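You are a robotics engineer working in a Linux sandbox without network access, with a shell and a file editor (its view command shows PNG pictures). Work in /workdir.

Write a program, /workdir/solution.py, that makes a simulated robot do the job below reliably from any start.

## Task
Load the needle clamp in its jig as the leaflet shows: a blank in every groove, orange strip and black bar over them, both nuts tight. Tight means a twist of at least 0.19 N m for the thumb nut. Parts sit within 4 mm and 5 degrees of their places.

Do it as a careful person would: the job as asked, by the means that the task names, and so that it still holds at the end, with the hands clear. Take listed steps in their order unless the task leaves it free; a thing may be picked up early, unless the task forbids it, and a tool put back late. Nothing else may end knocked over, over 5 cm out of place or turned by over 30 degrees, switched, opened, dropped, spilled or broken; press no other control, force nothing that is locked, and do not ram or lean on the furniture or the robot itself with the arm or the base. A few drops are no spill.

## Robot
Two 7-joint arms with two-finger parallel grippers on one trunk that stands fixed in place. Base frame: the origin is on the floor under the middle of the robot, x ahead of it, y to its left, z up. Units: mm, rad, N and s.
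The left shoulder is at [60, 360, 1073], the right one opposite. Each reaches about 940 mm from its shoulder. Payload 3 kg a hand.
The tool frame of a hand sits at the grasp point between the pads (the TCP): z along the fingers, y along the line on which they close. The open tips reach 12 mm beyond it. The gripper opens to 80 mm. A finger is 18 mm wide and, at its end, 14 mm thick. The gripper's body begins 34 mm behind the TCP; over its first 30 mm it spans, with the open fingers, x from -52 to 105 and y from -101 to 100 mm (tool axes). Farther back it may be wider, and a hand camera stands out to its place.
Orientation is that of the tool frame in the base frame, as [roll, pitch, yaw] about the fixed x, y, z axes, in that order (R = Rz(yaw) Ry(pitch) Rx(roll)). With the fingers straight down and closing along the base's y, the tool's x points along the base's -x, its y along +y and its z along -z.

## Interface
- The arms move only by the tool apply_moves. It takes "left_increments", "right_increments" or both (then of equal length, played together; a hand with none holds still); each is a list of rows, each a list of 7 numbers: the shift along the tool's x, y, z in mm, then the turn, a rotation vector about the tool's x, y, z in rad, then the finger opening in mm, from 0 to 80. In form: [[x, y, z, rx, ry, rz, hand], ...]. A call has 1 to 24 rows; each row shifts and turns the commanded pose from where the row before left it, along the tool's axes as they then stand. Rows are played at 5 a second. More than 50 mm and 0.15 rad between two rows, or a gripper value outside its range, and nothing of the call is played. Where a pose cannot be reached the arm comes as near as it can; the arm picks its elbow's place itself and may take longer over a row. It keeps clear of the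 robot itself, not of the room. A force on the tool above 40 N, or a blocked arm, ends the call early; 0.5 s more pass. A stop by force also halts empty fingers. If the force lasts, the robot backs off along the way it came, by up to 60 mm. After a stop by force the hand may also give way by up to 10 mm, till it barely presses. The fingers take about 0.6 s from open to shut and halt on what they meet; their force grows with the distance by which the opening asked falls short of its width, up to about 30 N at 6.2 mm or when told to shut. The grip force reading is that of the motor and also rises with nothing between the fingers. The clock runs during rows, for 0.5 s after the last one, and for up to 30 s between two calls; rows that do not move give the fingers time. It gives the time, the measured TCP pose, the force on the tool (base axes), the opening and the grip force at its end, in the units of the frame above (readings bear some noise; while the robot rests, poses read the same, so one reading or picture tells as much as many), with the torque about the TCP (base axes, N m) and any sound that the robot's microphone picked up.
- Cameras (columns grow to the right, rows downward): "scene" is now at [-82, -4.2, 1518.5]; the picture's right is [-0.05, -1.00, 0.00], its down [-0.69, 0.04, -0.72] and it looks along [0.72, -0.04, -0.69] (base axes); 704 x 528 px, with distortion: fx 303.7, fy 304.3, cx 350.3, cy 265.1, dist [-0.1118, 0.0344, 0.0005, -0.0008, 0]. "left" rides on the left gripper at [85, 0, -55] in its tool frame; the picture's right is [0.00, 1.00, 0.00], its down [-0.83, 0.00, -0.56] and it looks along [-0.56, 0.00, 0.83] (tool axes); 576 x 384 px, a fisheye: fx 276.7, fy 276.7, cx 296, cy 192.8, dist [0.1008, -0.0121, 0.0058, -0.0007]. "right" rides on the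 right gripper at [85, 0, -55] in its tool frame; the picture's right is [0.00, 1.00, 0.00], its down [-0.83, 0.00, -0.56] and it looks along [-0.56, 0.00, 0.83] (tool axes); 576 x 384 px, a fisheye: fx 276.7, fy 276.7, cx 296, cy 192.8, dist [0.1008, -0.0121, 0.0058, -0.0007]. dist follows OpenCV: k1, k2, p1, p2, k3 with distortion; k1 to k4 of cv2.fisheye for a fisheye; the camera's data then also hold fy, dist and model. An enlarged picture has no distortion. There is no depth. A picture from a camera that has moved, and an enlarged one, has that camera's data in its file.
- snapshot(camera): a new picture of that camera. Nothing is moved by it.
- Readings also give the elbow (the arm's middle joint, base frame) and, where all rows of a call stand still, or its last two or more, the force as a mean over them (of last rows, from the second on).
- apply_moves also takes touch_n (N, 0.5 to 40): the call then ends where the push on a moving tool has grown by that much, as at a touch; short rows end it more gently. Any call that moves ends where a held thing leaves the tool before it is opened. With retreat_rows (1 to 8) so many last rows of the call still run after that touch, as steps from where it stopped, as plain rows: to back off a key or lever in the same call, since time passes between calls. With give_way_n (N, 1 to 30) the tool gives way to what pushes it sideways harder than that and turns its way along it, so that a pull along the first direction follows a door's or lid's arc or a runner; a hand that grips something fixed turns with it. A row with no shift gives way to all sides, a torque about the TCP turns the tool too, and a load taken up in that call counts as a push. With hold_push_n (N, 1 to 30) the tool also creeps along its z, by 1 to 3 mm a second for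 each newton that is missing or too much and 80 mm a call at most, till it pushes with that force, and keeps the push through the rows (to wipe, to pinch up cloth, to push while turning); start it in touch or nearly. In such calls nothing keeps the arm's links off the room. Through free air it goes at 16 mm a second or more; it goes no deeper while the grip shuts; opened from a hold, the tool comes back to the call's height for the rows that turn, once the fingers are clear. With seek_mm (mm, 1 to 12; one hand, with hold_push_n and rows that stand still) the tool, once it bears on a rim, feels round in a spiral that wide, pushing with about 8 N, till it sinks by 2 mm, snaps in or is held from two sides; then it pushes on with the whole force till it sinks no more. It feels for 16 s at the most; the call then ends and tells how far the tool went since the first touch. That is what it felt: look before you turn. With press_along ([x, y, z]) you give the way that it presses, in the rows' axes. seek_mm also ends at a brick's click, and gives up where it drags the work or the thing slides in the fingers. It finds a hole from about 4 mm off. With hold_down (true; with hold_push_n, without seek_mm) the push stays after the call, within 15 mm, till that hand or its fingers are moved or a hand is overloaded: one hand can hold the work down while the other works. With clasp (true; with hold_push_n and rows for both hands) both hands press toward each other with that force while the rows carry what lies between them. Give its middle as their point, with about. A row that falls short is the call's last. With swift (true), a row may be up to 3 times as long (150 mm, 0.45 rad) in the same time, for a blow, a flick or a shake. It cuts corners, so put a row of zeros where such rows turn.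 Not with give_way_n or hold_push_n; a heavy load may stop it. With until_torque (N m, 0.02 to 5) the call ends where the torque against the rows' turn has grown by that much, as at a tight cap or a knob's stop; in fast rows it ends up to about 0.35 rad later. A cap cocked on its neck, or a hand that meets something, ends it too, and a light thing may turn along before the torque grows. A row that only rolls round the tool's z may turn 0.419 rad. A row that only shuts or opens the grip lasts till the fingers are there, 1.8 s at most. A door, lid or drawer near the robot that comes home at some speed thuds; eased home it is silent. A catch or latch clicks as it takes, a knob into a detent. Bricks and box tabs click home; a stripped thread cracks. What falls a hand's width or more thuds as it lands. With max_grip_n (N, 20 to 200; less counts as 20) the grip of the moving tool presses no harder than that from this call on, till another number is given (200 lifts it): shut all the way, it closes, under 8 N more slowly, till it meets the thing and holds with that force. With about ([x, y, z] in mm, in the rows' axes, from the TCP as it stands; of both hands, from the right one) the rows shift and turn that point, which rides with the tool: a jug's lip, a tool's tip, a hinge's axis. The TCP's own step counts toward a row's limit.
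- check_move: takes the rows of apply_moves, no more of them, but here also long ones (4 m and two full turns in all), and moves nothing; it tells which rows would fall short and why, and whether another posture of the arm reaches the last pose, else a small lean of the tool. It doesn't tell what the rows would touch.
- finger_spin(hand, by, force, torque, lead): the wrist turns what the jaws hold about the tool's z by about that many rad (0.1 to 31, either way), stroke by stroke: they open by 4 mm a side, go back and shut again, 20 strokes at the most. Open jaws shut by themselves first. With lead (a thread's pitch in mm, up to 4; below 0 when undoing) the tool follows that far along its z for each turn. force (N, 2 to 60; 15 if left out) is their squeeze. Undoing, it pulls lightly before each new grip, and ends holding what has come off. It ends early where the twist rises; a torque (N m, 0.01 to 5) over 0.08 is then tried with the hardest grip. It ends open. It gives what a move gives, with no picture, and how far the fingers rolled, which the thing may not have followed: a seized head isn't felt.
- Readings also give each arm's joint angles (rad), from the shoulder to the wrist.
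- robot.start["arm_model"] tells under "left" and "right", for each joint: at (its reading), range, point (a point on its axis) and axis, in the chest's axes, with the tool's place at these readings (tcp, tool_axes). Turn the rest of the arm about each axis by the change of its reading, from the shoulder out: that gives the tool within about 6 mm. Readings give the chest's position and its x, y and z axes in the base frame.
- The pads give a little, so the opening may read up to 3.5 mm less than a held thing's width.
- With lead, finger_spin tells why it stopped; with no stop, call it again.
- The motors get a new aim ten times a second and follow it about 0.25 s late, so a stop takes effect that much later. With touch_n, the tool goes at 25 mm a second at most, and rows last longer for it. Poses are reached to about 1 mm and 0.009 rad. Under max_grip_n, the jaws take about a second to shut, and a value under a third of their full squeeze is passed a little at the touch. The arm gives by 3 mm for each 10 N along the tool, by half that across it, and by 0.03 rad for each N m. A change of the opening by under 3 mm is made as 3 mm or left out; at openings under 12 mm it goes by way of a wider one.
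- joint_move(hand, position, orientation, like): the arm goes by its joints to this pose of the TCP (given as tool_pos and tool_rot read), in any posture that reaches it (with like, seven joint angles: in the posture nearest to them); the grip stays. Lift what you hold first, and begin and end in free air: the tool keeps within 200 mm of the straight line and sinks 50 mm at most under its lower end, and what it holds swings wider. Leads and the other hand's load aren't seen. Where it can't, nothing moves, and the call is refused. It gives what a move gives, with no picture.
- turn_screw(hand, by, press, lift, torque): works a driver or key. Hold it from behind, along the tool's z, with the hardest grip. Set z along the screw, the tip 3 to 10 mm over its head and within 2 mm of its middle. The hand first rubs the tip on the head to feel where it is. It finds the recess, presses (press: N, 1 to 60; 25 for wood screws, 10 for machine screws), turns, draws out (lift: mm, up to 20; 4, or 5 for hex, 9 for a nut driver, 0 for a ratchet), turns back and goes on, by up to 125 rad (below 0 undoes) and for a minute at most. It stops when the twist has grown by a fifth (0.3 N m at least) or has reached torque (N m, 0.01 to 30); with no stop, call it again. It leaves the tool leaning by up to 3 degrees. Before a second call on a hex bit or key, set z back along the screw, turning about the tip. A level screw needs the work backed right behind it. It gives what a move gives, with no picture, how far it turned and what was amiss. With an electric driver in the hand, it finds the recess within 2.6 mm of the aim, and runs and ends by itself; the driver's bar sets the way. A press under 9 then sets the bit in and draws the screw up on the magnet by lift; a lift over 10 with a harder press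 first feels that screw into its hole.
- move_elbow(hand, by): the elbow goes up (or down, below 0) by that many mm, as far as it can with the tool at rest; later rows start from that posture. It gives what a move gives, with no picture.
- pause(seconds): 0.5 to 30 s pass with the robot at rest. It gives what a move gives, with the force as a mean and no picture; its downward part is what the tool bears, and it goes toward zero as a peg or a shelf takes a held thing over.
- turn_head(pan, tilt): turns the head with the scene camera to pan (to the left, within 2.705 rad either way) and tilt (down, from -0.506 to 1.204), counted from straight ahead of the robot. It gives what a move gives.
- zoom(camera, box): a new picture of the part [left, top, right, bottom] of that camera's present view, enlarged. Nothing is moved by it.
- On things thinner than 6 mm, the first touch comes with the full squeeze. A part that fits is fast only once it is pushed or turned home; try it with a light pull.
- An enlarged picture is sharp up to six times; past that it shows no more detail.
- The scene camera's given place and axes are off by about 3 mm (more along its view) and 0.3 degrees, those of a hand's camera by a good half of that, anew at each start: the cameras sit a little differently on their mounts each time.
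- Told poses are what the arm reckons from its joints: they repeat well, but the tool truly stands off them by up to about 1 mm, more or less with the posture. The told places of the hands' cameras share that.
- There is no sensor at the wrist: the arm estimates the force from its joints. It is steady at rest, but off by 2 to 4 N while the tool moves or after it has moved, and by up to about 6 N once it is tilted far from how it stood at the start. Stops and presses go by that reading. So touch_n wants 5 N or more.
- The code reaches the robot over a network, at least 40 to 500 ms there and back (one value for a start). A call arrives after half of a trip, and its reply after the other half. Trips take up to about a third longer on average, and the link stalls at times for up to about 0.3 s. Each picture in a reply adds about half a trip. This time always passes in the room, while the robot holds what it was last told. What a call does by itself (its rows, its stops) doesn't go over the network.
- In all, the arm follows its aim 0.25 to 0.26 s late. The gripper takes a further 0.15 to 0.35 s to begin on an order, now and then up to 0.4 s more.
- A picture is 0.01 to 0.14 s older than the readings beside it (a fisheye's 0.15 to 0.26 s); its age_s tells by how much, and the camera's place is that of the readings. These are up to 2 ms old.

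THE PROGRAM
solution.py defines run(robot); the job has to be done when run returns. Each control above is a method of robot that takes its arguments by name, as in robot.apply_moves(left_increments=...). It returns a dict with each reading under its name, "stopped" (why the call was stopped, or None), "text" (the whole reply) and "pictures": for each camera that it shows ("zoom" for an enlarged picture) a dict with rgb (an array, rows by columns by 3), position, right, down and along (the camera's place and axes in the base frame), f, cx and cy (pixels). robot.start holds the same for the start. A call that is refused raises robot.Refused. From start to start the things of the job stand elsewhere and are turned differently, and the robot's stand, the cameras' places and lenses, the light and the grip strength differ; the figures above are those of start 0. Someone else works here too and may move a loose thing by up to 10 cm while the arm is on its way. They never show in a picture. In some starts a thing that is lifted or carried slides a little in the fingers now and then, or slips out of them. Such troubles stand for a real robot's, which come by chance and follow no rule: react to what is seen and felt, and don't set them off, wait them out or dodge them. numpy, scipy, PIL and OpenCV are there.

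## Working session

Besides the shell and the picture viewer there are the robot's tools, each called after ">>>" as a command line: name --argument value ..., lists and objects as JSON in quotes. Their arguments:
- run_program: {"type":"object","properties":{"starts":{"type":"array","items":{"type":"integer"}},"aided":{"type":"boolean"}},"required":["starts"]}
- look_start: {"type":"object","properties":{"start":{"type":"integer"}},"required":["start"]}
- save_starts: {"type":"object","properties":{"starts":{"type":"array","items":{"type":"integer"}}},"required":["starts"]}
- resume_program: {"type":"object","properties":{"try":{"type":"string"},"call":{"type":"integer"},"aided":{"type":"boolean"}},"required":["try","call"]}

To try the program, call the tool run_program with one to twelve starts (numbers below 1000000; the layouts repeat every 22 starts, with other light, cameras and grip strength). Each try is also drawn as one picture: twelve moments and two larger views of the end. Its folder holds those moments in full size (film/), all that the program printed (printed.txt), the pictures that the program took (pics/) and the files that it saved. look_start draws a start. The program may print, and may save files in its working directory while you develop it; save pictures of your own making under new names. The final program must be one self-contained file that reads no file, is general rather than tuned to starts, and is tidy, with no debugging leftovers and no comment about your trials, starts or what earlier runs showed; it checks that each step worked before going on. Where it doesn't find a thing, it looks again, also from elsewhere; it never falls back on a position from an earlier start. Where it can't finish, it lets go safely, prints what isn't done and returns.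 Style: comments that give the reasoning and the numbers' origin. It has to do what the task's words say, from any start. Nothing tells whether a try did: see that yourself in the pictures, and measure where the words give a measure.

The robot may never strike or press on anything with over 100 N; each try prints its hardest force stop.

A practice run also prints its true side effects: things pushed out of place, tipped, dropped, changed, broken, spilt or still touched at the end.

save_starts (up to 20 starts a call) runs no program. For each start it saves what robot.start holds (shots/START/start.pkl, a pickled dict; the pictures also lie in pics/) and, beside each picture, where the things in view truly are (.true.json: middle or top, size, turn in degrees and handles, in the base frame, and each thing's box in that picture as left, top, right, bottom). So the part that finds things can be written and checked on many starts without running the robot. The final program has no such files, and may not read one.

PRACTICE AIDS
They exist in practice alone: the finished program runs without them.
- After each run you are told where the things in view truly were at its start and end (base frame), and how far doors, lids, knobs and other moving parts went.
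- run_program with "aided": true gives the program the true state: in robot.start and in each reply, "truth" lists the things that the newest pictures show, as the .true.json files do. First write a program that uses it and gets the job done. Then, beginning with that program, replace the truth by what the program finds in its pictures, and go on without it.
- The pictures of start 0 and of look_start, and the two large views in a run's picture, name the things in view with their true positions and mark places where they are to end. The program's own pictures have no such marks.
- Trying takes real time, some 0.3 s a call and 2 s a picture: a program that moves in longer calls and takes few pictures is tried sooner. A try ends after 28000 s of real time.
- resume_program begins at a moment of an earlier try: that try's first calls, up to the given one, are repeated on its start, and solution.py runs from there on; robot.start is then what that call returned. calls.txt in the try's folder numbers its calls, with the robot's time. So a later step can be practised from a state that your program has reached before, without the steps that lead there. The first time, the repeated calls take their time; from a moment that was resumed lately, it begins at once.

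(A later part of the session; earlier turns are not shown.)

```bash
cd /workdir; ls -la . src dev runs; cat src/10_geometry.py src/20_vision.py
```

```text
.:
total 40
drwxr-xr-x  8 agent agent 4096 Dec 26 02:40 .
drwxr-xr-x 22 root  root  4096 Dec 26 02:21 ..
drwxr-xr-x  2 agent agent 4096 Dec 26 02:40 dev
-rw-r--r--  1 agent agent  899 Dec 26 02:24 ov.py
drwxr-xr-x  2 agent agent 4096 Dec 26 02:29 pics
drwxr-xr-x  7 agent agent 4096 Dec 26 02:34 runs
drwxr-xr-x 14 agent agent 4096 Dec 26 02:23 shots
-rw-r--r--  1 agent agent 3783 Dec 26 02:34 solution.py
drwxr-xr-x  2 agent agent 4096 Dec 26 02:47 src
drwxr-xr-x  3 agent agent 4096 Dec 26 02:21 start0

dev:
total 24
drwxr-xr-x 2 agent agent 4096 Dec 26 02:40 .
drwxr-xr-x 8 agent agent 4096 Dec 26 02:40 ..
-rw-r--r-- 1 agent agent 1572 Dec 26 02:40 dv.py
-rw-r--r-- 1 agent agent 2038 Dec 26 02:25 lib0.py
-rw-r--r-- 1 agent agent  811 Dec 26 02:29 meas.py
-rw-r--r-- 1 agent agent  458 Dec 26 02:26 mont.py

runs:
total 28
drwxr-xr-x 7 agent agent 4096 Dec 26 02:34 .
drwxr-xr-x 8 agent agent 4096 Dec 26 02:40 ..
drwxr-xr-x 4 agent agent 4096 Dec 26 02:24 002_start0
drwxr-xr-x 4 agent agent 4096 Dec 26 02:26 003_start6
drwxr-xr-x 4 agent agent 4096 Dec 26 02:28 004_start6
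drwxr-xr-x 4 agent agent 4096 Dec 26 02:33 005_start6
drwxr-xr-x 4 agent agent 4096 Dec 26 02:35 006_start6

src:
total 36
drwxr-xr-x 2 agent agent 4096 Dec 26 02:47 .
drwxr-xr-x 8 agent agent 4096 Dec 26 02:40 ..
-rw-r--r-- 1 agent agent 2661 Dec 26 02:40 10_geometry.py
-rw-r--r-- 1 agent agent 9422 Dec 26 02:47 20_vision.py
-rw-r--r-- 1 agent agent 7271 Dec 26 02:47 30_parts.py
-rw-r--r-- 1 agent agent 4029 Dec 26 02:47 40_spot.py
import itertools

import cv2
import numpy as np
from scipy.spatial import ConvexHull
from scipy.spatial.transform import Rotation

# ---------------------------------------------------------------------------
# Geometry. A pose is a 4 x 4 matrix; lengths are mm, angles rad.
# ---------------------------------------------------------------------------

X, Y, Z = np.eye(3)
DEG = np.pi / 180
inv = np.linalg.inv
norm = np.linalg.norm


def unit(v):
    return v / np.maximum(norm(v, axis=-1, keepdims=True), 1e-9)


def pose(place=(0, 0, 0), turn=(0, 0, 0)):
    """The pose with this place and this rotation vector."""
    T = np.eye(4)
    T[:3, :3] = Rotation.from_rotvec(np.asarray(turn, float)).as_matrix()
    T[:3, 3] = place
    return T


def shift(x=0.0, y=0.0, z=0.0):
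    return pose((x, y, z))


def turn(axis, angle):
    return pose(turn=np.asarray(axis) * angle)


def apply(T, points):
    return np.asarray(points, float) @ T[:3, :3].T + T[:3, 3]


def rotvec(T):
    return Rotation.from_matrix(T[:3, :3]).as_rotvec()


def placed(T, place):
    """T's orientation at another place."""
    T = T.copy()
    T[:3, 3] = place
    return T


def heading(T):
    return np.arctan2(T[1, 0], T[0, 0])


def tilt(T):
    return np.arccos(np.clip(T[2, 2], -1, 1))


def flat(place, yaw=0.0):
    """The pose of a thing that lies level."""
    return pose(place, Z * yaw)


def wrap(angle, period=2 * np.pi):
    return (angle + period / 2) % period - period / 2


def span(limit, step):
    """Steps from -limit to limit, zero among them."""
    n = int(round(limit / step))
    return np.arange(-n, n + 1) * step


def box(xs, ys, zs):
    return np.array(list(itertools.product(xs, ys, zs)), float)


def drum(x, y, radius, zs):
    """The corners of an upright, twelve-sided cylinder."""
    return np.array([(x + radius * np.cos(a), y + radius * np.sin(a), z)
                     for a in np.arange(12) * np.pi / 6 for z in zs])


def planes(corners):
    """The faces of a convex solid, as rows (outward normal, offset)."""
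    return np.unique(np.round(ConvexHull(corners).equations, 6), axis=0)


def hidden(eye, points, solids, margin):
    """Which points lie behind one of the solids, each grown by the margin."""
    rays = points - eye
    out = np.zeros(len(points), bool)
    for faces in solids:
        gap = faces[:, :3] @ eye + faces[:, 3] - margin
        rate = rays @ faces[:, :3].T
        at = -gap / np.where(np.abs(rate) < 1e-9, 1e-9, rate)
        enter = np.where(rate <= -1e-9, at, 0).max(1)
        leave = np.where(rate > -1e-9, at, 1).min(1)
        out |= np.maximum(enter, 0) < np.minimum(leave, 1)
    return out


# ---------------------------------------------------------------------------
# Pictures, and fitting a part's edges to them.
# ---------------------------------------------------------------------------

class View:
    """A picture with its camera. `fix` is the correction of the camera's told pose."""

    def __init__(self, picture, fix=np.eye(4)):
        self.rgb = np.asarray(picture["rgb"], np.float32)
        self.smooth = cv2.GaussianBlur(self.rgb, (0, 0), 0.8)
        axes = np.stack([picture[k] for k in ("right", "down", "along")], 1)
        self.T = pose(picture["position"], Rotation.from_matrix(axes).as_rotvec()) @ fix
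        self.focal = np.array([picture["f"], picture.get("fy", picture["f"])])
        self.centre = np.array([picture["cx"], picture["cy"]])
        self.lens, self.dist = picture.get("model"), picture.get("dist")
        self.size = np.array(self.rgb.shape[1::-1])
        self.screens = []  # (pose, solids) of whatever may stand in the way

    @property
    def eye(self):
        return self.T[:3, 3]

    def project(self, points):
        c = (np.asarray(points, float) - self.eye) @ self.T[:3, :3]
        k = self.dist
        if self.lens == "fisheye":
            a = np.arctan2(norm(c[..., :2], axis=-1), c[..., 2])[..., None]
            a = np.minimum(a, 1.6)
            xy = unit(c[..., :2]) * a * np.polyval([k[3], k[2], k[1], k[0], 1], a * a)
        else:
            xy = c[..., :2] / np.maximum(c[..., 2:], 1e-3)
            if self.lens:
                r2 = np.minimum((xy ** 2).sum(-1, keepdims=True), 4)
                p = np.array([k[3], k[2]])
                xy = xy * (np.polyval([k[4], k[1], k[0], 1], r2) + 2 * (xy @ p)[..., None]) + p * r2
        return self.centre + self.focal * xy

    def inside(self, pixels, border=3):
        return ((pixels > border) & (pixels < self.size - 1 - border)).all(-1)

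    def shows(self, points):
        """Which points are in the picture and not behind a screen."""
        ok = self.inside(self.project(points))
        for T, solids in self.screens:
            back = inv(T)
            ok[ok] = ~hidden(apply(back, self.eye), apply(back, points[ok]), solids, 0.7)
        return ok

    def sample(self, pixels):
        """The colours at a two-dimensional array of pixels."""
        return cv2.remap(self.smooth, pixels.astype(np.float32), None, cv2.INTER_LINEAR,
                         borderMode=cv2.BORDER_REPLICATE)


def dotted(lines, step):
    """Points every `step` along polylines, with their directions."""
    points, along = [np.zeros((0, 3))], [np.zeros((0, 3))]
    for line in lines:
        line = np.asarray(line, float)
        for a, b in zip(line, line[1:]):
            n = max(1, int(round(norm(b - a) / step)))
            points.append(a + np.outer((np.arange(n) + 0.5) / n, b - a))
            along.append(np.tile(unit(b - a), (n, 1)))
    return np.vstack(points), np.vstack(along)


def ring(x, y, z, radius, n=24):
    # A fitted point is the middle of a chord, so the corners lie a little outside.
    a, radius = np.linspace(0, 2 * np.pi, n + 1), radius / np.cos(np.pi / n)
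    return np.stack([x + radius * np.cos(a), y + radius * np.sin(a), np.full(n + 1, z)], 1)


def frame(xs, ys, z):
    return [(xs[i], ys[j], z) for i, j in ((0, 0), (1, 0), (1, 1), (0, 1), (0, 0))]


class Shape:
    """A part: the edges that show in pictures, and convex solids that hide them.

    `rods` (end, end, radius) are cylinders, whose outline depends on the eye.
    """

    def __init__(self, lines, solids, rods=(), step=2.0):
        self.points, self.along = dotted(lines, step)
        self.rods, self.step = rods, step
        self.corners = list(solids)
        self.solids = [planes(s) for s in solids]

    def joined(self, other, T):
        """This shape with the other one fixed to it at T."""
        both = Shape([], self.corners + [apply(T, c) for c in other.corners],
                     list(self.rods) + [(*apply(T, [a, b]), r) for a, b, r in other.rods], self.step)
        both.points = np.vstack([self.points, apply(T, other.points)])
        both.along = np.vstack([self.along, other.along @ T[:3, :3].T])
        return both

    def edges(self, eye):
        outline = []
        for a, b, radius in self.rods:
            a, b = np.array(a, float), np.array(b, float)
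            axis = unit(b - a)
            to_eye = eye - a - axis * ((eye - a) @ axis)
            near = min(radius / max(norm(to_eye), 1e-6), 1.0)
            for side in (-1, 1):
                off = near * unit(to_eye) + side * np.sqrt(1 - near ** 2) * np.cross(axis, unit(to_eye))
                outline.append([a + radius * off, b + radius * off])
        points, along = dotted(outline, self.step)
        points, along = np.vstack([self.points, points]), np.vstack([self.along, along])
        # The solids are shrunk, so that an edge is not hidden by its own faces.
        seen = ~hidden(eye, points, self.solids, -0.15)
        return points[seen], along[seen]


def profiles(view, shape, T, reach):
    """The contrast across each visible edge point, out to `reach` mm either side.

    Gives the contrast by pixel of offset, the pixels a mm at each point, and
    how each point's offset changes with a small move in the part's own axes.
    """
    points, along = shape.edges(apply(inv(T), view.eye))
    seen = view.shows(apply(T, points))
    points, along = points[seen], along[seen]
    if not len(points):
        return None
    here = apply(T, points)
    pixels = view.project(here)
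    tangent = unit(view.project(apply(T, points + 0.1 * along)) - pixels)
    normal = tangent[:, ::-1] * (1, -1)
    rate = np.stack([10 * ((view.project(here + 0.1 * axis) - pixels) * normal).sum(1)
                     for axis in T[:3, :3].T], 1)
    scale = norm(rate, axis=1)
    offsets = span(np.clip(reach * scale.max(), 3, 150) + 2, 1)
    grid = pixels[:, None] + offsets[:, None] * normal[:, None]
    colour = sum(view.sample(grid + k * tangent[:, None]) for k in (-3, -1.5, 0, 1.5, 3)) / 5
    # Contrast counts against the local brightness: the black bar on the dark jig matters too.
    contrast = norm(np.gradient(colour, axis=1), axis=2) / np.sqrt(colour.mean(2) + 15)
    return contrast * view.inside(grid, 1), scale, np.hstack([rate, np.cross(points, rate)])


FAINT = 0.3  # contrast that grain alone stays under


def search(views, shape, T, moves, blur):
    """The pose, out of T and these small moves (rows of six), that puts most edges on contrast."""
    reach = norm(moves[:, :3], axis=1).max() + norm(moves[:, 3:], axis=1).max() * 125
    score = np.zeros(len(moves))
    for view in views:
        found = profiles(view, shape, T, reach)
        if found is None:
            continue
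        contrast, scale, jacobian = (a[::1 + len(a) // 500] for a in found)
        width = max(blur * np.median(scale), 1.0)
        merit = cv2.dilate(contrast / (contrast + 3 * FAINT), np.ones((1, 2 * int(width) + 1)))
        merit = cv2.GaussianBlur(merit, (2 * int(2 * width) + 1, 1), width)
        last = merit.shape[1] - 1
        for row, slope in zip(merit, jacobian):
            score += row[np.clip(np.rint(moves @ slope + last / 2), 0, last).astype(int)]
    best = moves[np.argmax(score)]
    return T @ pose(best[:3], best[3:])


def grid_moves(*axes):
    """All sums of the given steps; each axis is (a move of six numbers, limit, step)."""
    steps = np.array(list(itertools.product(*(span(limit, step) for _, limit, step in axes))))
    return steps @ np.array([move for move, _, _ in axes], float)


def fit(views, shape, T, spread, reach=1.5):
    """Fit the shape's edges to the views, starting from T.

    `spread` is how far each of the six coordinates is expected to be off (0 holds it).
    Gives the pose and the share of the visible edge points that found their edge.
    """
    spread = np.maximum(spread, 1e-6)
    moved, share = np.zeros(6), 0.0
    for width in (reach, reach, 0.6 * reach, 0.6, 0.4, 0.3, 0.3):
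        rows, gaps, weights = [], [], []
        for view in views:
            found = profiles(view, shape, T, 2 * width)
            if found is None:
                continue
            contrast, scale, jacobian = found
            left, mid, right = contrast[:, :-2], contrast[:, 1:-1], contrast[:, 2:]
            offset = np.arange(mid.shape[1]) - mid.shape[1] // 2 \
                + 0.5 * (right - left) / np.maximum(2 * mid - left - right, 1e-6)
            slack = np.maximum(width * scale, 1.2)[:, None]
            merit = np.where((mid > left) & (mid >= right) & (mid > FAINT),
                             mid / (mid + 3 * FAINT) / (1 + (offset / slack) ** 2) ** 2, 0)
            pick = np.arange(len(mid)), merit.argmax(1)
            rows.append(jacobian)
            gaps.append(np.where(merit[pick] > 0, offset[pick] / slack[:, 0], 9))
            weights.append(np.stack([merit[pick], slack[:, 0]], 1))
        if not rows:
            return T, 0.0
        rows, gaps, (merit, slack) = np.vstack(rows), np.concatenate(gaps), np.vstack(weights).T
        rows = rows / slack[:, None]
        step = np.linalg.solve((rows.T * merit) @ rows + np.diag(spread ** -2.0),
                               (rows.T * merit) @ gaps - moved / spread ** 2)
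        T, moved = T @ pose(step[:3], step[3:]), moved + step
        share = (np.abs(gaps) < 1).sum() / max(len(gaps), 30)
    return T, share
```

```bash
cd /workdir; cat src/30_parts.py src/40_spot.py; cat dev/dv.py dev/lib0.py dev/mont.py; cat solution.py
```

```text
# ---------------------------------------------------------------------------
# The parts, as measured in close-up pictures. Each has its origin in the middle
# of its underside, x across the clamp (away from the comb), y along it, z up.
# ---------------------------------------------------------------------------

SIDES = (-1, 1)
PITCH = 18.0
GROOVES = PITCH * (np.arange(10) - 4.5)
STUDS = np.array([[-9.0, -110.0], [-9.0, 110.0]])
STUD_TOP = 42.0
PLATE = 8.0  # thickness of the jig's plate
BLANK_RADIUS = 1.6
BLANK_SEAT = np.array([-40.7, 0.0, 12.0 + BLANK_RADIUS])  # midway between the two end stops
STRIP_SEAT = 15.2  # height of the blanks' tops in the jaw
STRIP_THICK, BAR_THICK = 6.0, 10.0
NUT_RADIUS, NUT_HEIGHT = 12.9, 13.0
CARRIER = 20.0  # the pallet and the rest hold their parts this high over the table


def teeth(xs, flank, crest):
    """Edges and solids of a row of V notches, whose floors lie 12 mm high."""
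    lines, solids = [], []
    for y, s in itertools.product(GROOVES, SIDES):
        foot, top = y + s * flank, y + s * crest
        lines += [[(x, top, 20) for x in xs], [(x, foot, 12) for x in xs]]
        lines += [[(x, foot, 12), (x, top, 20)] for x in xs]
    for y in np.append(GROOVES - PITCH / 2, 90):
        wide, narrow = (np.clip([y - PITCH / 2 + d, y + PITCH / 2 - d], -90, 90) for d in (flank, crest))
        solids.append(np.vstack([box(xs, wide, [12]), box(xs, narrow, [20])]))
    return lines, solids


def jig_shape():
    """The origin is the middle of the pocket's floor."""
    lines, solids = teeth((-101.9, -88.7), 1.35, 7.2)
    lines += [frame((-108.8, -104.75), (-90, 90), 20), frame((-119.3, 44.3), (-149.7, 149.7), 0),
              [(-108.8, -90, 0), (-108.8, 90, 0)]]
    solids += [box((-108.8, -104.75), (-90, 90), (0, 20)), box((-104.8, -88.7), (-90, 90), (0, 12)),
               box((-119.5, 44.5), (-150, 150), (-PLATE, 0))]
    for s in SIDES:
        for xs, ys in (((-36.2, -28.6), (97.6, 122)), ((28.6, 36.2), (97.6, 122)), ((-26.3, 26.3), (127.5, 137.2))):
            lines.append(frame(xs, s * np.array(ys), 8))
            solids.append(box(xs, s * np.array(ys), (0, 8)))
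    return Shape(lines, solids)


def jaw_shape():
    lines, solids = teeth((8.6, 21.4), 1.15, 7.4)
    lines += [frame((-26, 26), (-125, 125), 0), frame((23.4, 26), (-90, 90), 20)]
    solids += [box((-26, 26), (-125, 125), (0, 12)), box((23.4, 26), (-90, 90), (12, 20))]
    for y, s in itertools.product(GROOVES, SIDES):
        lines += [[(-26, y + s * half, z), (6, y + s * half, z)] for half, z in ((1.15, 12), (3.4, 15))]
    for y in np.append(GROOVES - PITCH / 2, 90):
        solids.append(box((-26, 6), np.clip([y - 5.6, y + 5.6], -90, 90), (12, 15)))
    rods = []
    for s, (x, y) in zip(SIDES, STUDS):
        lines += [[(-26, s * 90, 12), (-26, s * 125, 12), (26, s * 125, 12), (26, s * 90, 12)],
                  frame((-24, 6), (s * 94.2, s * 125), 15), [(23.4, s * 90, 12), (23.4, s * 90, 20)],
                  [(26, s * 90, 12), (26, s * 90, 20)]]
        solids += [box((-24, 6), (s * 94.2, s * 125), (12, 15)), drum(x, y, 2.9, (15, STUD_TOP - 1))]
        rods.append(((x, y, 16), (x, y, STUD_TOP - 1), 2.9))
        lines.append(ring(x, y, STUD_TOP, 2.05, 8))
    return Shape(lines, solids, rods)


def plank_shape(thick):
    """The strip or the bar: a flat with a 7.5 mm hole for each stud."""
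    # Their edges are bevelled, so the outlines lie a little inside the full size.
    lines = [frame((-13.85, 13.85), (-121.85, 121.85), z) for z in (0.15, thick - 0.15)]
    lines += [ring(0, y, thick, 3.75) for y in STUDS[:, 1]]
    lines += [[(x, y, 0), (x, y, thick)] for x in (-13.85, 13.85) for y in (-121.85, 121.85)]
    return Shape(lines, [box((-13.85, 13.85), (-121.85, 121.85), (0.15, thick - 0.15))], step=1.5)


def nut_shape():
    """A knurled wheel on a short boss."""
    lines = [ring(0, 0, NUT_HEIGHT - 0.5, NUT_RADIUS - 0.2, 48), ring(0, 0, 3.2, NUT_RADIUS - 0.1, 48),
             ring(0, 0, NUT_HEIGHT, 3.3)]
    rods = [((0, 0, 3.5), (0, 0, NUT_HEIGHT - 1), NUT_RADIUS)]
    return Shape(lines, [drum(0, 0, NUT_RADIUS - 0.2, (3.2, NUT_HEIGHT - 0.5))], rods, step=1.0)


def blank_shape():
    """The origin is its centre; it lies along x."""
    r = BLANK_RADIUS
    a = np.linspace(0, 2 * np.pi, 13)
    ends = [np.stack([np.full(13, 59.8 * s), r * np.cos(a), r * np.sin(a)], 1) for s in SIDES]
    return Shape(ends, [np.vstack(ends)], [((-59, 0, 0), (59, 0, 0), r)], step=1.5)


def pallet_shape():
    lines, solids = [frame((-65.8, 65.8), (-99.8, 99.8), 6)], [box((-66, 66), (-100, 100), (0, 6))]
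    for s in SIDES:
        xs = (38 * s, 46 * s)
        solids.append(box(xs, (-90, 90), (6, CARRIER)))
        for y in np.append(GROOVES - PITCH / 2, 90):
            ys = np.clip([y - 5.2, y + 5.2], -90, 90)
            lines.append(frame(xs, ys, 24))
            solids.append(box(xs, ys, (CARRIER, 24)))
    return Shape(lines, solids)


def rest_shape():
    rails = [((-55, 55), (70 * s, 80 * s)) for s in SIDES]
    return Shape([frame((-60, 60), (-90, 90), 6)] + [frame(*rail, CARRIER) for rail in rails],
                 [box((-60, 60), (-90, 90), (0, 6))] + [box(*rail, (6, CARRIER)) for rail in rails])


JIG, JAW, NUT, BLANK = jig_shape(), jaw_shape(), nut_shape(), blank_shape()
STRIP, BAR = plank_shape(STRIP_THICK), plank_shape(BAR_THICK)
PALLET, REST = pallet_shape(), rest_shape()


# ---------------------------------------------------------------------------
# The hand, in its tool frame, as measured in pictures of it.
# ---------------------------------------------------------------------------

TIP = 12.0
CAMERA = np.array([85.0, 0.0, -55.0])


def pad_shape(opening):
    """The outlines of the two black pads, as the hand's own camera sees them."""
    outlines = ([(6.4, 0.3, 11.55), (6.4, 9, 11.55)],
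                [(-8.4, 8, -5.35), (-8.4, 0, -5.35), (-8.7, 0, 1.1)],
                [(-8.85, 0, 5.75), (-8.6, 0, 8.8), (-6.75, 0, 11.05), (-2.2, 0, 12.15)],
                [(2.25, 0, 12.15), (6.4, 0, 11.55)],
                [(8.7, 9.4, -5.35), (8.7, 9.3, 7)],
                [(8.1, 8.2, -5.4), (-8.5, 8.2, -5.4)])
    return Shape([(np.array(line) + Y * opening / 2) * (1, s, 1) for s in SIDES for line in outlines], [], step=0.8)


def hand_corners(opening):
    """The hand as convex solids: the fingers first, then the rest."""
    solids = []
    for s in SIDES:
        def across(*ys):
            return s * (opening / 2 + np.array(ys))
        solids.append(np.vstack([box((-9, 9), across(0, 15), (-5.5, 9)), box((-6, 6), across(0, 14.5), [TIP])]))
        solids.append(np.vstack([box((-9, 9), across(8, 15), [-5.5]), box((-10.5, 10.5), across(18, 26), [-24])]))
        solids.append(box((-10.5, 10.5), across(10, 26), (-34, -24)))
    body = np.vstack([box((-17, 17), (-93, 93), [-34]), box((-21, 21), (-101, 101), [-42]),
                      box((-32, 32), (-104, 104), [-110])])
    camera = np.array([(x, y, z) for x, z in ((89, -47), (108, -68), (92, -84), (70, -60)) for y in (-14, 14)])
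    stalk = np.array([(x, y, z) for x, z in ((80, -66), (80, -80), (25, -88), (25, -102)) for y in (-7, 7)])
    return solids + [body, box((-52, -26), (-17, 17), (-83, -42)), drum(0, 0, 46, (-100, -230)), camera, stalk]


# ---------------------------------------------------------------------------
# Spotting parts by colour, in a picture laid flat onto the table.
# ---------------------------------------------------------------------------

AREA = np.array([[440.0, -660.0], [1000.0, 660.0]])  # the corners of what the arms reach


def table_grid(z, step):
    xs, ys = (np.arange(low, high, step) for low, high in AREA.T)
    return np.stack(np.meshgrid(xs, ys, [z], indexing="ij"), -1)[:, :, 0]


def colour_mask(view, colour, table):
    """Which pixels have this colour, judged against the grey of the table top."""
    pixels = view.project(table_grid(table, 10))
    seen = view.sample(pixels)[view.inside(pixels)]
    if len(seen) < 20:
        return np.zeros(view.rgb.shape[:2], np.float32)
    grey = seen[np.ptp(seen, axis=1) <= 0.35 * seen.max(1)]
    grey = grey if len(grey) >= 20 else seen
    white = np.median(grey[grey.sum(1) >= np.median(grey.sum(1))], axis=0)
    r, g, b = np.moveaxis(view.smooth / np.maximum(white, 1), 2, 0)
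    warm = (r - b > 0.4 * r) & (r > 0.12)
    yellow = (g - b) / np.maximum(r - b, 1e-3)  # 0 for red, 1 for yellow
    blue = (b - r > 0.35 * b) & (b > g) & (b > 0.15)
    brightest = np.maximum(np.maximum(r, g), b)
    return {"red": warm & (yellow < 0.17),
            "orange": warm & (yellow > 0.2) & (yellow < 0.54),
            "brass": warm & (yellow > 0.54) & (yellow < 1.0),
            "blue": blue,
            "dark": (brightest < 0.6) & ~blue & ~warm,
            "black": (brightest < 0.27) & ~blue & ~warm}[colour].astype(np.float32)


# For each shape: its colour, the height at which that shows, the patch that has
# it (x from, x to, half the length), and a patch inside it that hasn't.
LOOKS = {
    JIG: ("dark", 0, (-119.5, 44.5, 150), (-109, -85, 90)),
    JAW: ("red", 18, (22, 27, 90), None),
    STRIP: ("orange", 4, (-15, 15, 122), None),
    BAR: ("black", 6, (-15, 15, 122), None),
    NUT: ("brass", 8, (-11, 11, 11), None),
    PALLET: ("blue", 6, (-66, 66, 100), None),
    REST: ("blue", 6, (-60, 60, 90), None),
}


def spot(views, shape, z, table, count=4):
    """Rough poses at height z where the shape's colour patch shows, as (score, pose), best first."""
    colour, height, patch, gap = LOOKS[shape]
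    step = 2.0
    grid = table_grid(z + height, step / 2)
    mask = np.zeros(grid.shape[:2], np.float32)
    for view in views:
        pixels = view.project(grid)
        laid = cv2.remap(colour_mask(view, colour, table), pixels.astype(np.float32), None, cv2.INTER_LINEAR)
        mask = np.maximum(mask, laid * view.inside(pixels))
    mask = cv2.resize(mask, None, fx=0.5, fy=0.5, interpolation=cv2.INTER_AREA)

    reach = span(np.hypot(max(-patch[0], patch[1]), patch[2]) + 12, step)
    u, v = np.meshgrid(reach, reach, indexing="ij")
    half_turn = patch[0] == -patch[1]
    yaws = [0.0] if shape is NUT else np.arange(-90, 90 if half_turn else 270, 2 if shape is JAW else 4) * DEG
    best, best_yaw = np.full(mask.shape, -1, np.float32), np.zeros(mask.shape)
    for yaw in yaws:
        x, y = u * np.cos(yaw) + v * np.sin(yaw), v * np.cos(yaw) - u * np.sin(yaw)

        def within(low, high, half, grow=0):
            return (x >= low - grow) & (x <= high + grow) & (np.abs(y) <= half + grow)

        core, rim = within(*patch), within(*patch, 12) & ~within(*patch, 5)
        kernel = core / core.sum() - rim / rim.sum()
        if gap:
            kernel -= 0.2 * within(*gap) / within(*gap).sum()
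        score = cv2.filter2D(mask, -1, kernel.astype(np.float32), borderType=cv2.BORDER_CONSTANT)
        best_yaw[score > best] = yaw
        best = np.maximum(best, score)

    found = []
    for _ in range(count):
        i, j = np.unravel_index(np.argmax(best), best.shape)
        if best[i, j] < 0.2:
            break
        found.append((float(best[i, j]), flat((*(AREA[0] + step * np.array([i, j]) + 0.5), z), best_yaw[i, j])))
        cv2.circle(best, (int(j), int(i)), int(max(patch[2], 20) / step), -1, -1)
    return found


import glob,json,pickle,sys,os
import numpy as np, cv2
_src=''.join(open(f).read() for f in sorted(glob.glob('/workdir/src/*.py')))
exec(compile(_src,'solution','exec'),globals())
np.set_printoptions(precision=2,suppress=True,linewidth=160)
def loadpic(run,n):
    f=glob.glob(f'/workdir/runs/{run}*/pics/{n:03d}_*.json')[0] if isinstance(n,int) else glob.glob(f'/workdir/runs/{run}*/pics/{n}.json')[0]
    d={k:(np.array(v) if isinstance(v,list) else v) for k,v in json.load(open(f)).items()}
    d['rgb']=cv2.imread(f[:-4]+'png')[...,::-1].copy(); return d
def overlay(view,*pairs,k=1):
    im=np.clip(view.rgb,0,255).astype('u1')[...,::-1].copy()
    if k!=1: im=cv2.resize(im,None,fx=k,fy=k,interpolation=cv2.INTER_CUBIC)
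    for (shape,T),col in zip(pairs,[(0,255,0),(255,0,255),(0,255,255),(255,255,0)]*9):
        P,_=shape.edges(apply(inv(T),view.eye)); P=apply(T,P); P=P[view.shows(P)]
        for u in view.project(P): cv2.circle(im,tuple(np.rint(((u+.5)*k-.5)*16).astype(int)),14,col,-1,cv2.LINE_AA,4)
    return im
def mont(ims,cols,out='/workdir/pics/m.png',scale=1):
    h=max(i.shape[0] for i in ims); w=max(i.shape[1] for i in ims)
    g=np.zeros(((len(ims)+cols-1)//cols*h,cols*w,3),np.uint8)
    for k,i in enumerate(ims): g[k//cols*h:k//cols*h+i.shape[0],k%cols*w:k%cols*w+i.shape[1]]=i
    if scale!=1: g=cv2.resize(g,None,fx=scale,fy=scale,interpolation=cv2.INTER_AREA)
    cv2.imwrite(out,g)
def toolT(d,h):
    return pose(d[h+'_tool_pos'],Rotation.from_euler('xyz',d[h+'_tool_rot']).as_rotvec())
def show(T): return '%s %s'%(T[:3,3],rotvec(T)/DEG)
import numpy as np, cv2, pickle
from scipy.spatial.transform import Rotation as Rot

def down(yaw=0.0, pitch=0.0):
    """fingers down; yaw about base z; pitch>0 leans the fingers' tips forward (+x)"""
    R0=np.diag([-1.0,1.0,-1.0])
    return (Rot.from_euler('z',yaw)*Rot.from_euler('y',-pitch)).as_matrix()@R0

class Bot:
    def __init__(s,robot):
        s.r=robot; s.last=robot.start; s.grip={'left':80.,'right':80.}; s.log=[]
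    def pose(s,h):
        return np.array(s.last[h+'_tool_pos']),Rot.from_euler('xyz',s.last[h+'_tool_rot']).as_matrix()
    def rows(s,p0,R0,p1,R1,g,step=45,ang=0.14):
        rv=Rot.from_matrix(R0.T@R1).as_rotvec()
        n=int(max(1,np.ceil(np.linalg.norm(p1-p0)/step),np.ceil(np.linalg.norm(rv)/ang)))
        out=[]
        for i in range(n):
            Ri=R0@Rot.from_rotvec(rv*i/n).as_matrix()
            out.append([*map(float,Ri.T@(p1-p0)/n),*map(float,rv/n),float(g)])
        return out
    def go(s,h,p,R=None,g=None,step=45,still=0,**kw):
        p0,R0=s.pose(h)
        if R is None:R=R0
        if g is not None:s.grip[h]=g
        rows=s.rows(p0,R0,np.array(p,float),R,s.grip[h],step)+[[0,0,0,0,0,0,float(s.grip[h])]]*still
        for i in range(0,len(rows),24):
            s.last=s.r.apply_moves(**{h+'_increments':rows[i:i+24]},**kw)
            if s.last['stopped']:break
        p1,R1=s.pose(h)
        print('go',h,np.round(p,1),'err',np.round(p1-p,2),np.round(Rot.from_matrix(R1@R.T).as_rotvec(),4),'F',s.last[h+'_contact_force'],'w',s.last[h+'_grip_width'],s.last[h+'_gripper_force'],s.last['stopped'],'t',s.last['t'],list(s.last['pictures']))
        return s.last
    def zoom(s,h,box,tag=''):
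        r=s.r.zoom(camera=h,box=[int(b) for b in box]); pic=r['pictures']['zoom']
        s.log.append((tag,h,s.pose(h) if h!='scene' else None,pic)); return pic
    def snap(s,h,tag=''):
        r=s.r.snapshot(camera=h); pic=r['pictures'][h]
        s.log.append((tag,h,s.pose(h) if h!='scene' else None,pic)); return pic
    def save(s): pickle.dump(s.log,open('log.pkl','wb'))
import sys,cv2,numpy as np
out=sys.argv[1]; cols=int(sys.argv[2]); ims=[cv2.imread(f) for f in sys.argv[3:]]
h=max(i.shape[0] for i in ims); w=max(i.shape[1] for i in ims)
rows=(len(ims)+cols-1)//cols
g=np.zeros((rows*h,cols*w,3),np.uint8)
for k,(i,f) in enumerate(zip(ims,sys.argv[3:])):
    i=i.copy(); cv2.putText(i,f.split('/')[-1][:-4],(3,14),0,0.45,(0,255,255),1)
    g[k//cols*h:k//cols*h+i.shape[0],k%cols*w:k%cols*w+i.shape[1]]=i
cv2.imwrite(out,g)
import numpy as np, cv2, pickle
from scipy.spatial.transform import Rotation as Rot

def down(yaw=0.0, pitch=0.0):
    """fingers down; yaw about base z; pitch>0 leans the fingers' tips forward (+x)"""
    R0=np.diag([-1.0,1.0,-1.0])
    return (Rot.from_euler('z',yaw)*Rot.from_euler('y',-pitch)).as_matrix()@R0

class Bot:
    def __init__(s,robot):
        s.r=robot; s.last=robot.start; s.grip={'left':80.,'right':80.}; s.log=[]
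    def pose(s,h):
        return np.array(s.last[h+'_tool_pos']),Rot.from_euler('xyz',s.last[h+'_tool_rot']).as_matrix()
    def rows(s,p0,R0,p1,R1,g,step=45,ang=0.14):
        rv=Rot.from_matrix(R0.T@R1).as_rotvec()
        n=int(max(1,np.ceil(np.linalg.norm(p1-p0)/step),np.ceil(np.linalg.norm(rv)/ang)))
        out=[]
        for i in range(n):
            Ri=R0@Rot.from_rotvec(rv*i/n).as_matrix()
            out.append([*map(float,Ri.T@(p1-p0)/n),*map(float,rv/n),float(g)])
        return out
    def go(s,h,p,R=None,g=None,step=45,still=0,**kw):
        p0,R0=s.pose(h)
        if R is None:R=R0
        if g is not None:s.grip[h]=g
        rows=s.rows(p0,R0,np.array(p,float),R,s.grip[h],step)+[[0,0,0,0,0,0,float(s.grip[h])]]*still
        for i in range(0,len(rows),24):
            s.last=s.r.apply_moves(**{h+'_increments':rows[i:i+24]},**kw)
            if s.last['stopped']:break
        p1,R1=s.pose(h)
        print('go',h,np.round(p,1),'err',np.round(p1-p,2),np.round(Rot.from_matrix(R1@R.T).as_rotvec(),4),'F',s.last[h+'_contact_force'],'w',s.last[h+'_grip_width'],s.last[h+'_gripper_force'],s.last['stopped'],'t',s.last['t'],list(s.last['pictures']))
        return s.last
    def zoom(s,h,box,tag=''):
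        r=s.r.zoom(camera=h,box=[int(b) for b in box]); pic=r['pictures']['zoom']
        s.log.append((tag,h,s.pose(h) if h!='scene' else None,pic)); return pic
    def snap(s,h,tag=''):
        r=s.r.snapshot(camera=h); pic=r['pictures'][h]
        s.log.append((tag,h,s.pose(h) if h!='scene' else None,pic)); return pic
    def save(s): pickle.dump(s.log,open('log.pkl','wb'))
import time
def run(robot):
    b=Bot(robot); h='right'
    cmd=list(b.pose(h))
    def go(p,R=None,still=0,step=45,tag='',**kw):
        R=cmd[1] if R is None else R; p=np.array(p,float)
        rows=b.rows(cmd[0],cmd[1],p,R,80,step)+[[0,0,0,0,0,0,80]]*still
        t0=time.time()
        for i in range(0,len(rows),24): b.last=robot.apply_moves(right_increments=rows[i:i+24],**kw)
        cmd[:]=p,R; rep(tag+' %.1fs'%(time.time()-t0))
    def rep(tag):
        p1,R1=b.pose(h)
        print(tag,np.round(cmd[0],1),'err',np.round(p1-cmd[0],2),np.round(1000*Rot.from_matrix(R1@cmd[1].T).as_rotvec(),1),'F',b.last[h+'_contact_force'],b.last[h+'_ft_torque'],b.last['stopped'],b.last['t'])
    R=down(np.pi/2,0)
    R=Rot.from_euler('y',-0.17).as_matrix()@R
    go([600,-300,950],R)
    go([815,-50,850]); b.last=robot.pause(seconds=1); rep('pause'); b.last=robot.pause(seconds=3); rep('pause')
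    go([815,-50,820],still=2)
    for k in range(6): go([815+0.3*(k+1),-50,820],tag='x')
    for k in range(6): go([816.8-0.3*(k+1),-50,820],tag='x')
    for k in range(6): go([815,-50+0.3*(k+1),820],tag='y')
    for k in range(4): go([815,-48.2,820-3*(k+1)],tag='z')
    for k in range(4): go([815,-48.2,808+3*(k+1)],tag='z')
    for k in range(6): go(cmd[0],Rot.from_euler('z',0.002*(k+1)).as_matrix()@R,tag='rz')
    for k in range(4): go(cmd[0],tag='0')
    go([815,-48.2,800],step=2,tag='slow')
    go([815,-48.2,820],step=2,tag='slow')
    # touch on the jig plate
    go([790,-48.2,780],down(0,0.2))
    go([790,-48.2,750],step=5,touch_n=6,tag='touch'); print(b.last['text'][-500:])
    b.last=robot.pause(seconds=1); rep('pause')
    go(cmd[0],tag='0',still=2)
    go(cmd[0]+[0,0,20],tag='up',still=2)
    go(cmd[0]+[0,0,20],tag='up',still=2)
```

View /workdir/start0/pics/000_scene.png

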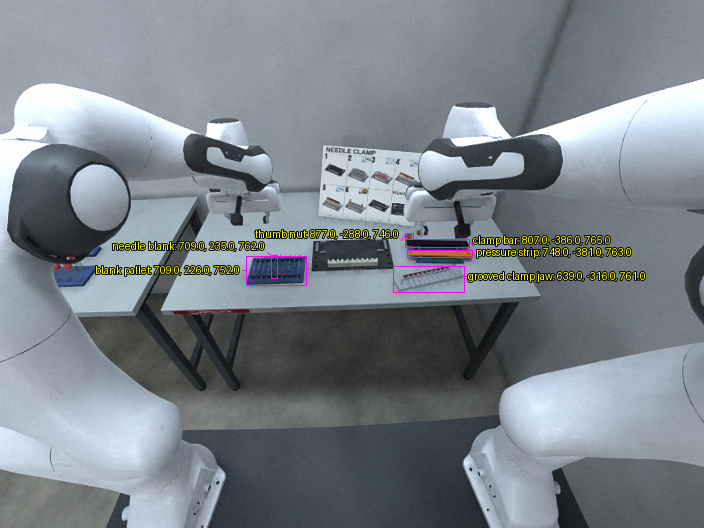

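```bash
cd /workdir; ls runs/*/pics | head -150; ls pics; cat shots/0/pics/000_right.true.json | head -120
```

```text
runs/002_start0/pics:
000_left.json
000_left.png
000_right.json
000_right.png
000_scene.json
000_scene.png
001_zoom.json
001_zoom.png
002_zoom.json
002_zoom.png
003_zoom.json
003_zoom.png
004_zoom.json
004_zoom.png

runs/003_start6/pics:
000_left.json
000_left.png
000_right.json
000_right.png
000_scene.json
000_scene.png
001_zoom.json
001_zoom.png
002_zoom.json
002_zoom.png
003_zoom.json
003_zoom.png
004_zoom.json
004_zoom.png
006_right.json
006_right.png
007_zoom.json
007_zoom.png
010_zoom.json
010_zoom.png
012_zoom.json
012_zoom.png
016_zoom.json
016_zoom.png

runs/004_start6/pics:
000_left.json
000_left.png
000_right.json
000_right.png
000_scene.json
000_scene.png
001_zoom.json
001_zoom.png
003_zoom.json
003_zoom.png
004_zoom.json
004_zoom.png
007_zoom.json
007_zoom.png
009_zoom.json
009_zoom.png
013_zoom.json
013_zoom.png
015_zoom.json
015_zoom.png
017_zoom.json
017_zoom.png
021_zoom.json
021_zoom.png
023_zoom.json
023_zoom.png
027_zoom.json
027_zoom.png
028_zoom.json
028_zoom.png
030_zoom.json
030_zoom.png
033_zoom.json
033_zoom.png
034_zoom.json
034_zoom.png
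036_zoom.json
036_zoom.png
037_zoom.json
037_zoom.png
040_zoom.json
040_zoom.png
041_zoom.json
041_zoom.png

runs/005_start6/pics:
000_left.json
000_left.png
000_right.json
000_right.png
000_scene.json
000_scene.png
002_left.json
002_left.png
005_zoom.json
005_zoom.png
007_zoom.json
007_zoom.png
010_zoom.json
010_zoom.png
011_zoom.json
011_zoom.png

runs/006_start6/pics:
000_left.json
000_left.png
000_right.json
000_right.png
000_scene.json
000_scene.png
m.png
m2.png
m3.png
ov.png
{"time_s": 0.0, "things": [{"name": "grooved clamp jaw", "centre": [639.0, -316.0, 761.0], "size": [250.0, 52.0, 42.0], "yaw": -78.0, "tilt": 0, "foot_top_z": [740.0, 782.0], "box": [185, 151, 335, 208]}, {"name": "needle blank", "centre": [709.0, 307.0, 762.0], "size": [3.0, 120.0, 3.0], "yaw": -90.0, "tilt": 0, "foot_top_z": [760.0, 763.0], "box": [536, 191, 561, 234]}, {"name": "needle blank", "centre": [710.0, 289.0, 762.0], "size": [3.0, 120.0, 3.0], "yaw": -90.0, "tilt": 0, "foot_top_z": [760.0, 763.0], "box": [531, 191, 556, 235]}, {"name": "needle blank", "centre": [711.0, 271.0, 762.0], "size": [3.0, 120.0, 3.0], "yaw": -90.0, "tilt": 0, "foot_top_z": [760.0, 763.0], "box": [525, 191, 550, 236]}, {"name": "needle blank", "centre": [708.0, 253.0, 762.0], "size": [3.0, 120.0, 3.0], "yaw": -90.0, "tilt": 0, "foot_top_z": [760.0, 763.0], "box": [520, 191, 545, 235]}, {"name": "needle blank", "centre": [709.0, 235.0, 762.0], "size": [3.0, 120.0, 3.0], "yaw": -90.0, "tilt": 0, "foot_top_z": [760.0, 763.0], "box": [514, 191, 538, 237]}, {"name": "needle blank", "centre": [710.0, 217.0, 762.0], "size": [3.0, 120.0, 3.0], "yaw": -90.0, "tilt": 0, "foot_top_z": [760.0, 763.0], "box": [508, 191, 532, 237]}, {"name": "needle blank", "centre": [708.0, 199.0, 762.0], "size": [3.0, 120.0, 3.0], "yaw":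 -90.0, "tilt": 0, "foot_top_z": [760.0, 763.0], "box": [501, 191, 526, 236]}, {"name": "needle blank", "centre": [709.0, 181.0, 762.0], "size": [3.0, 120.0, 3.0], "yaw": -90.0, "tilt": 0, "foot_top_z": [760.0, 763.0], "box": [496, 191, 520, 238]}, {"name": "needle blank", "centre": [710.0, 163.0, 762.0], "size": [3.0, 120.0, 3.0], "yaw": -90.0, "tilt": 0, "foot_top_z": [760.0, 763.0], "box": [489, 191, 513, 238]}, {"name": "needle blank", "centre": [708.0, 145.0, 762.0], "size": [3.0, 120.0, 3.0], "yaw": -90.0, "tilt": 0, "foot_top_z": [760.0, 763.0], "box": [482, 189, 506, 238]}, {"name": "pressure strip", "centre": [748.0, -381.0, 763.0], "size": [244.0, 28.0, 6.0], "yaw": -95.0, "tilt": 0, "foot_top_z": [760.0, 766.0], "box": [164, 224, 294, 246]}, {"name": "clamp bar", "centre": [807.0, -386.0, 765.0], "size": [244.0, 28.0, 10.0], "yaw": -95.0, "tilt": 0, "foot_top_z": [760.0, 770.0], "box": [169, 246, 291, 268]}, {"name": "thumb nut", "centre": [877.0, -288.0, 746.0], "size": [26.0, 26.0, 13.0], "yaw": -110.0, "tilt": 0, "foot_top_z": [740.0, 753.0], "box": [274, 268, 286, 280]}, {"name": "thumb nut", "centre": [899.0, -339.0, 746.0], "size": [26.0, 26.0, 13.0], "yaw": -83.0, "tilt": 0, "foot_top_z": [740.0, 753.0], "box": [251, 275, 264, 285]}, {"name": "blank pallet", "centre": [709.0, 226.0, 752.0], "size": [200.0, 132.0, 24.0], "yaw": -90.0, "tilt": 0, "foot_top_z": [740.0, 764.0], "box": [470, 182, 563, 236]}]}
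```

```bash
cd /workdir; python dev/mont.py pics/m.png 2 runs/002_start0/pics/00[1-4]_zoom.png; python dev/mont.py pics/m2.png 3 runs/004_start6/pics/0{07,09,13,15,17,21,27,33,40}_zoom.png
```

```text
(no output)
```

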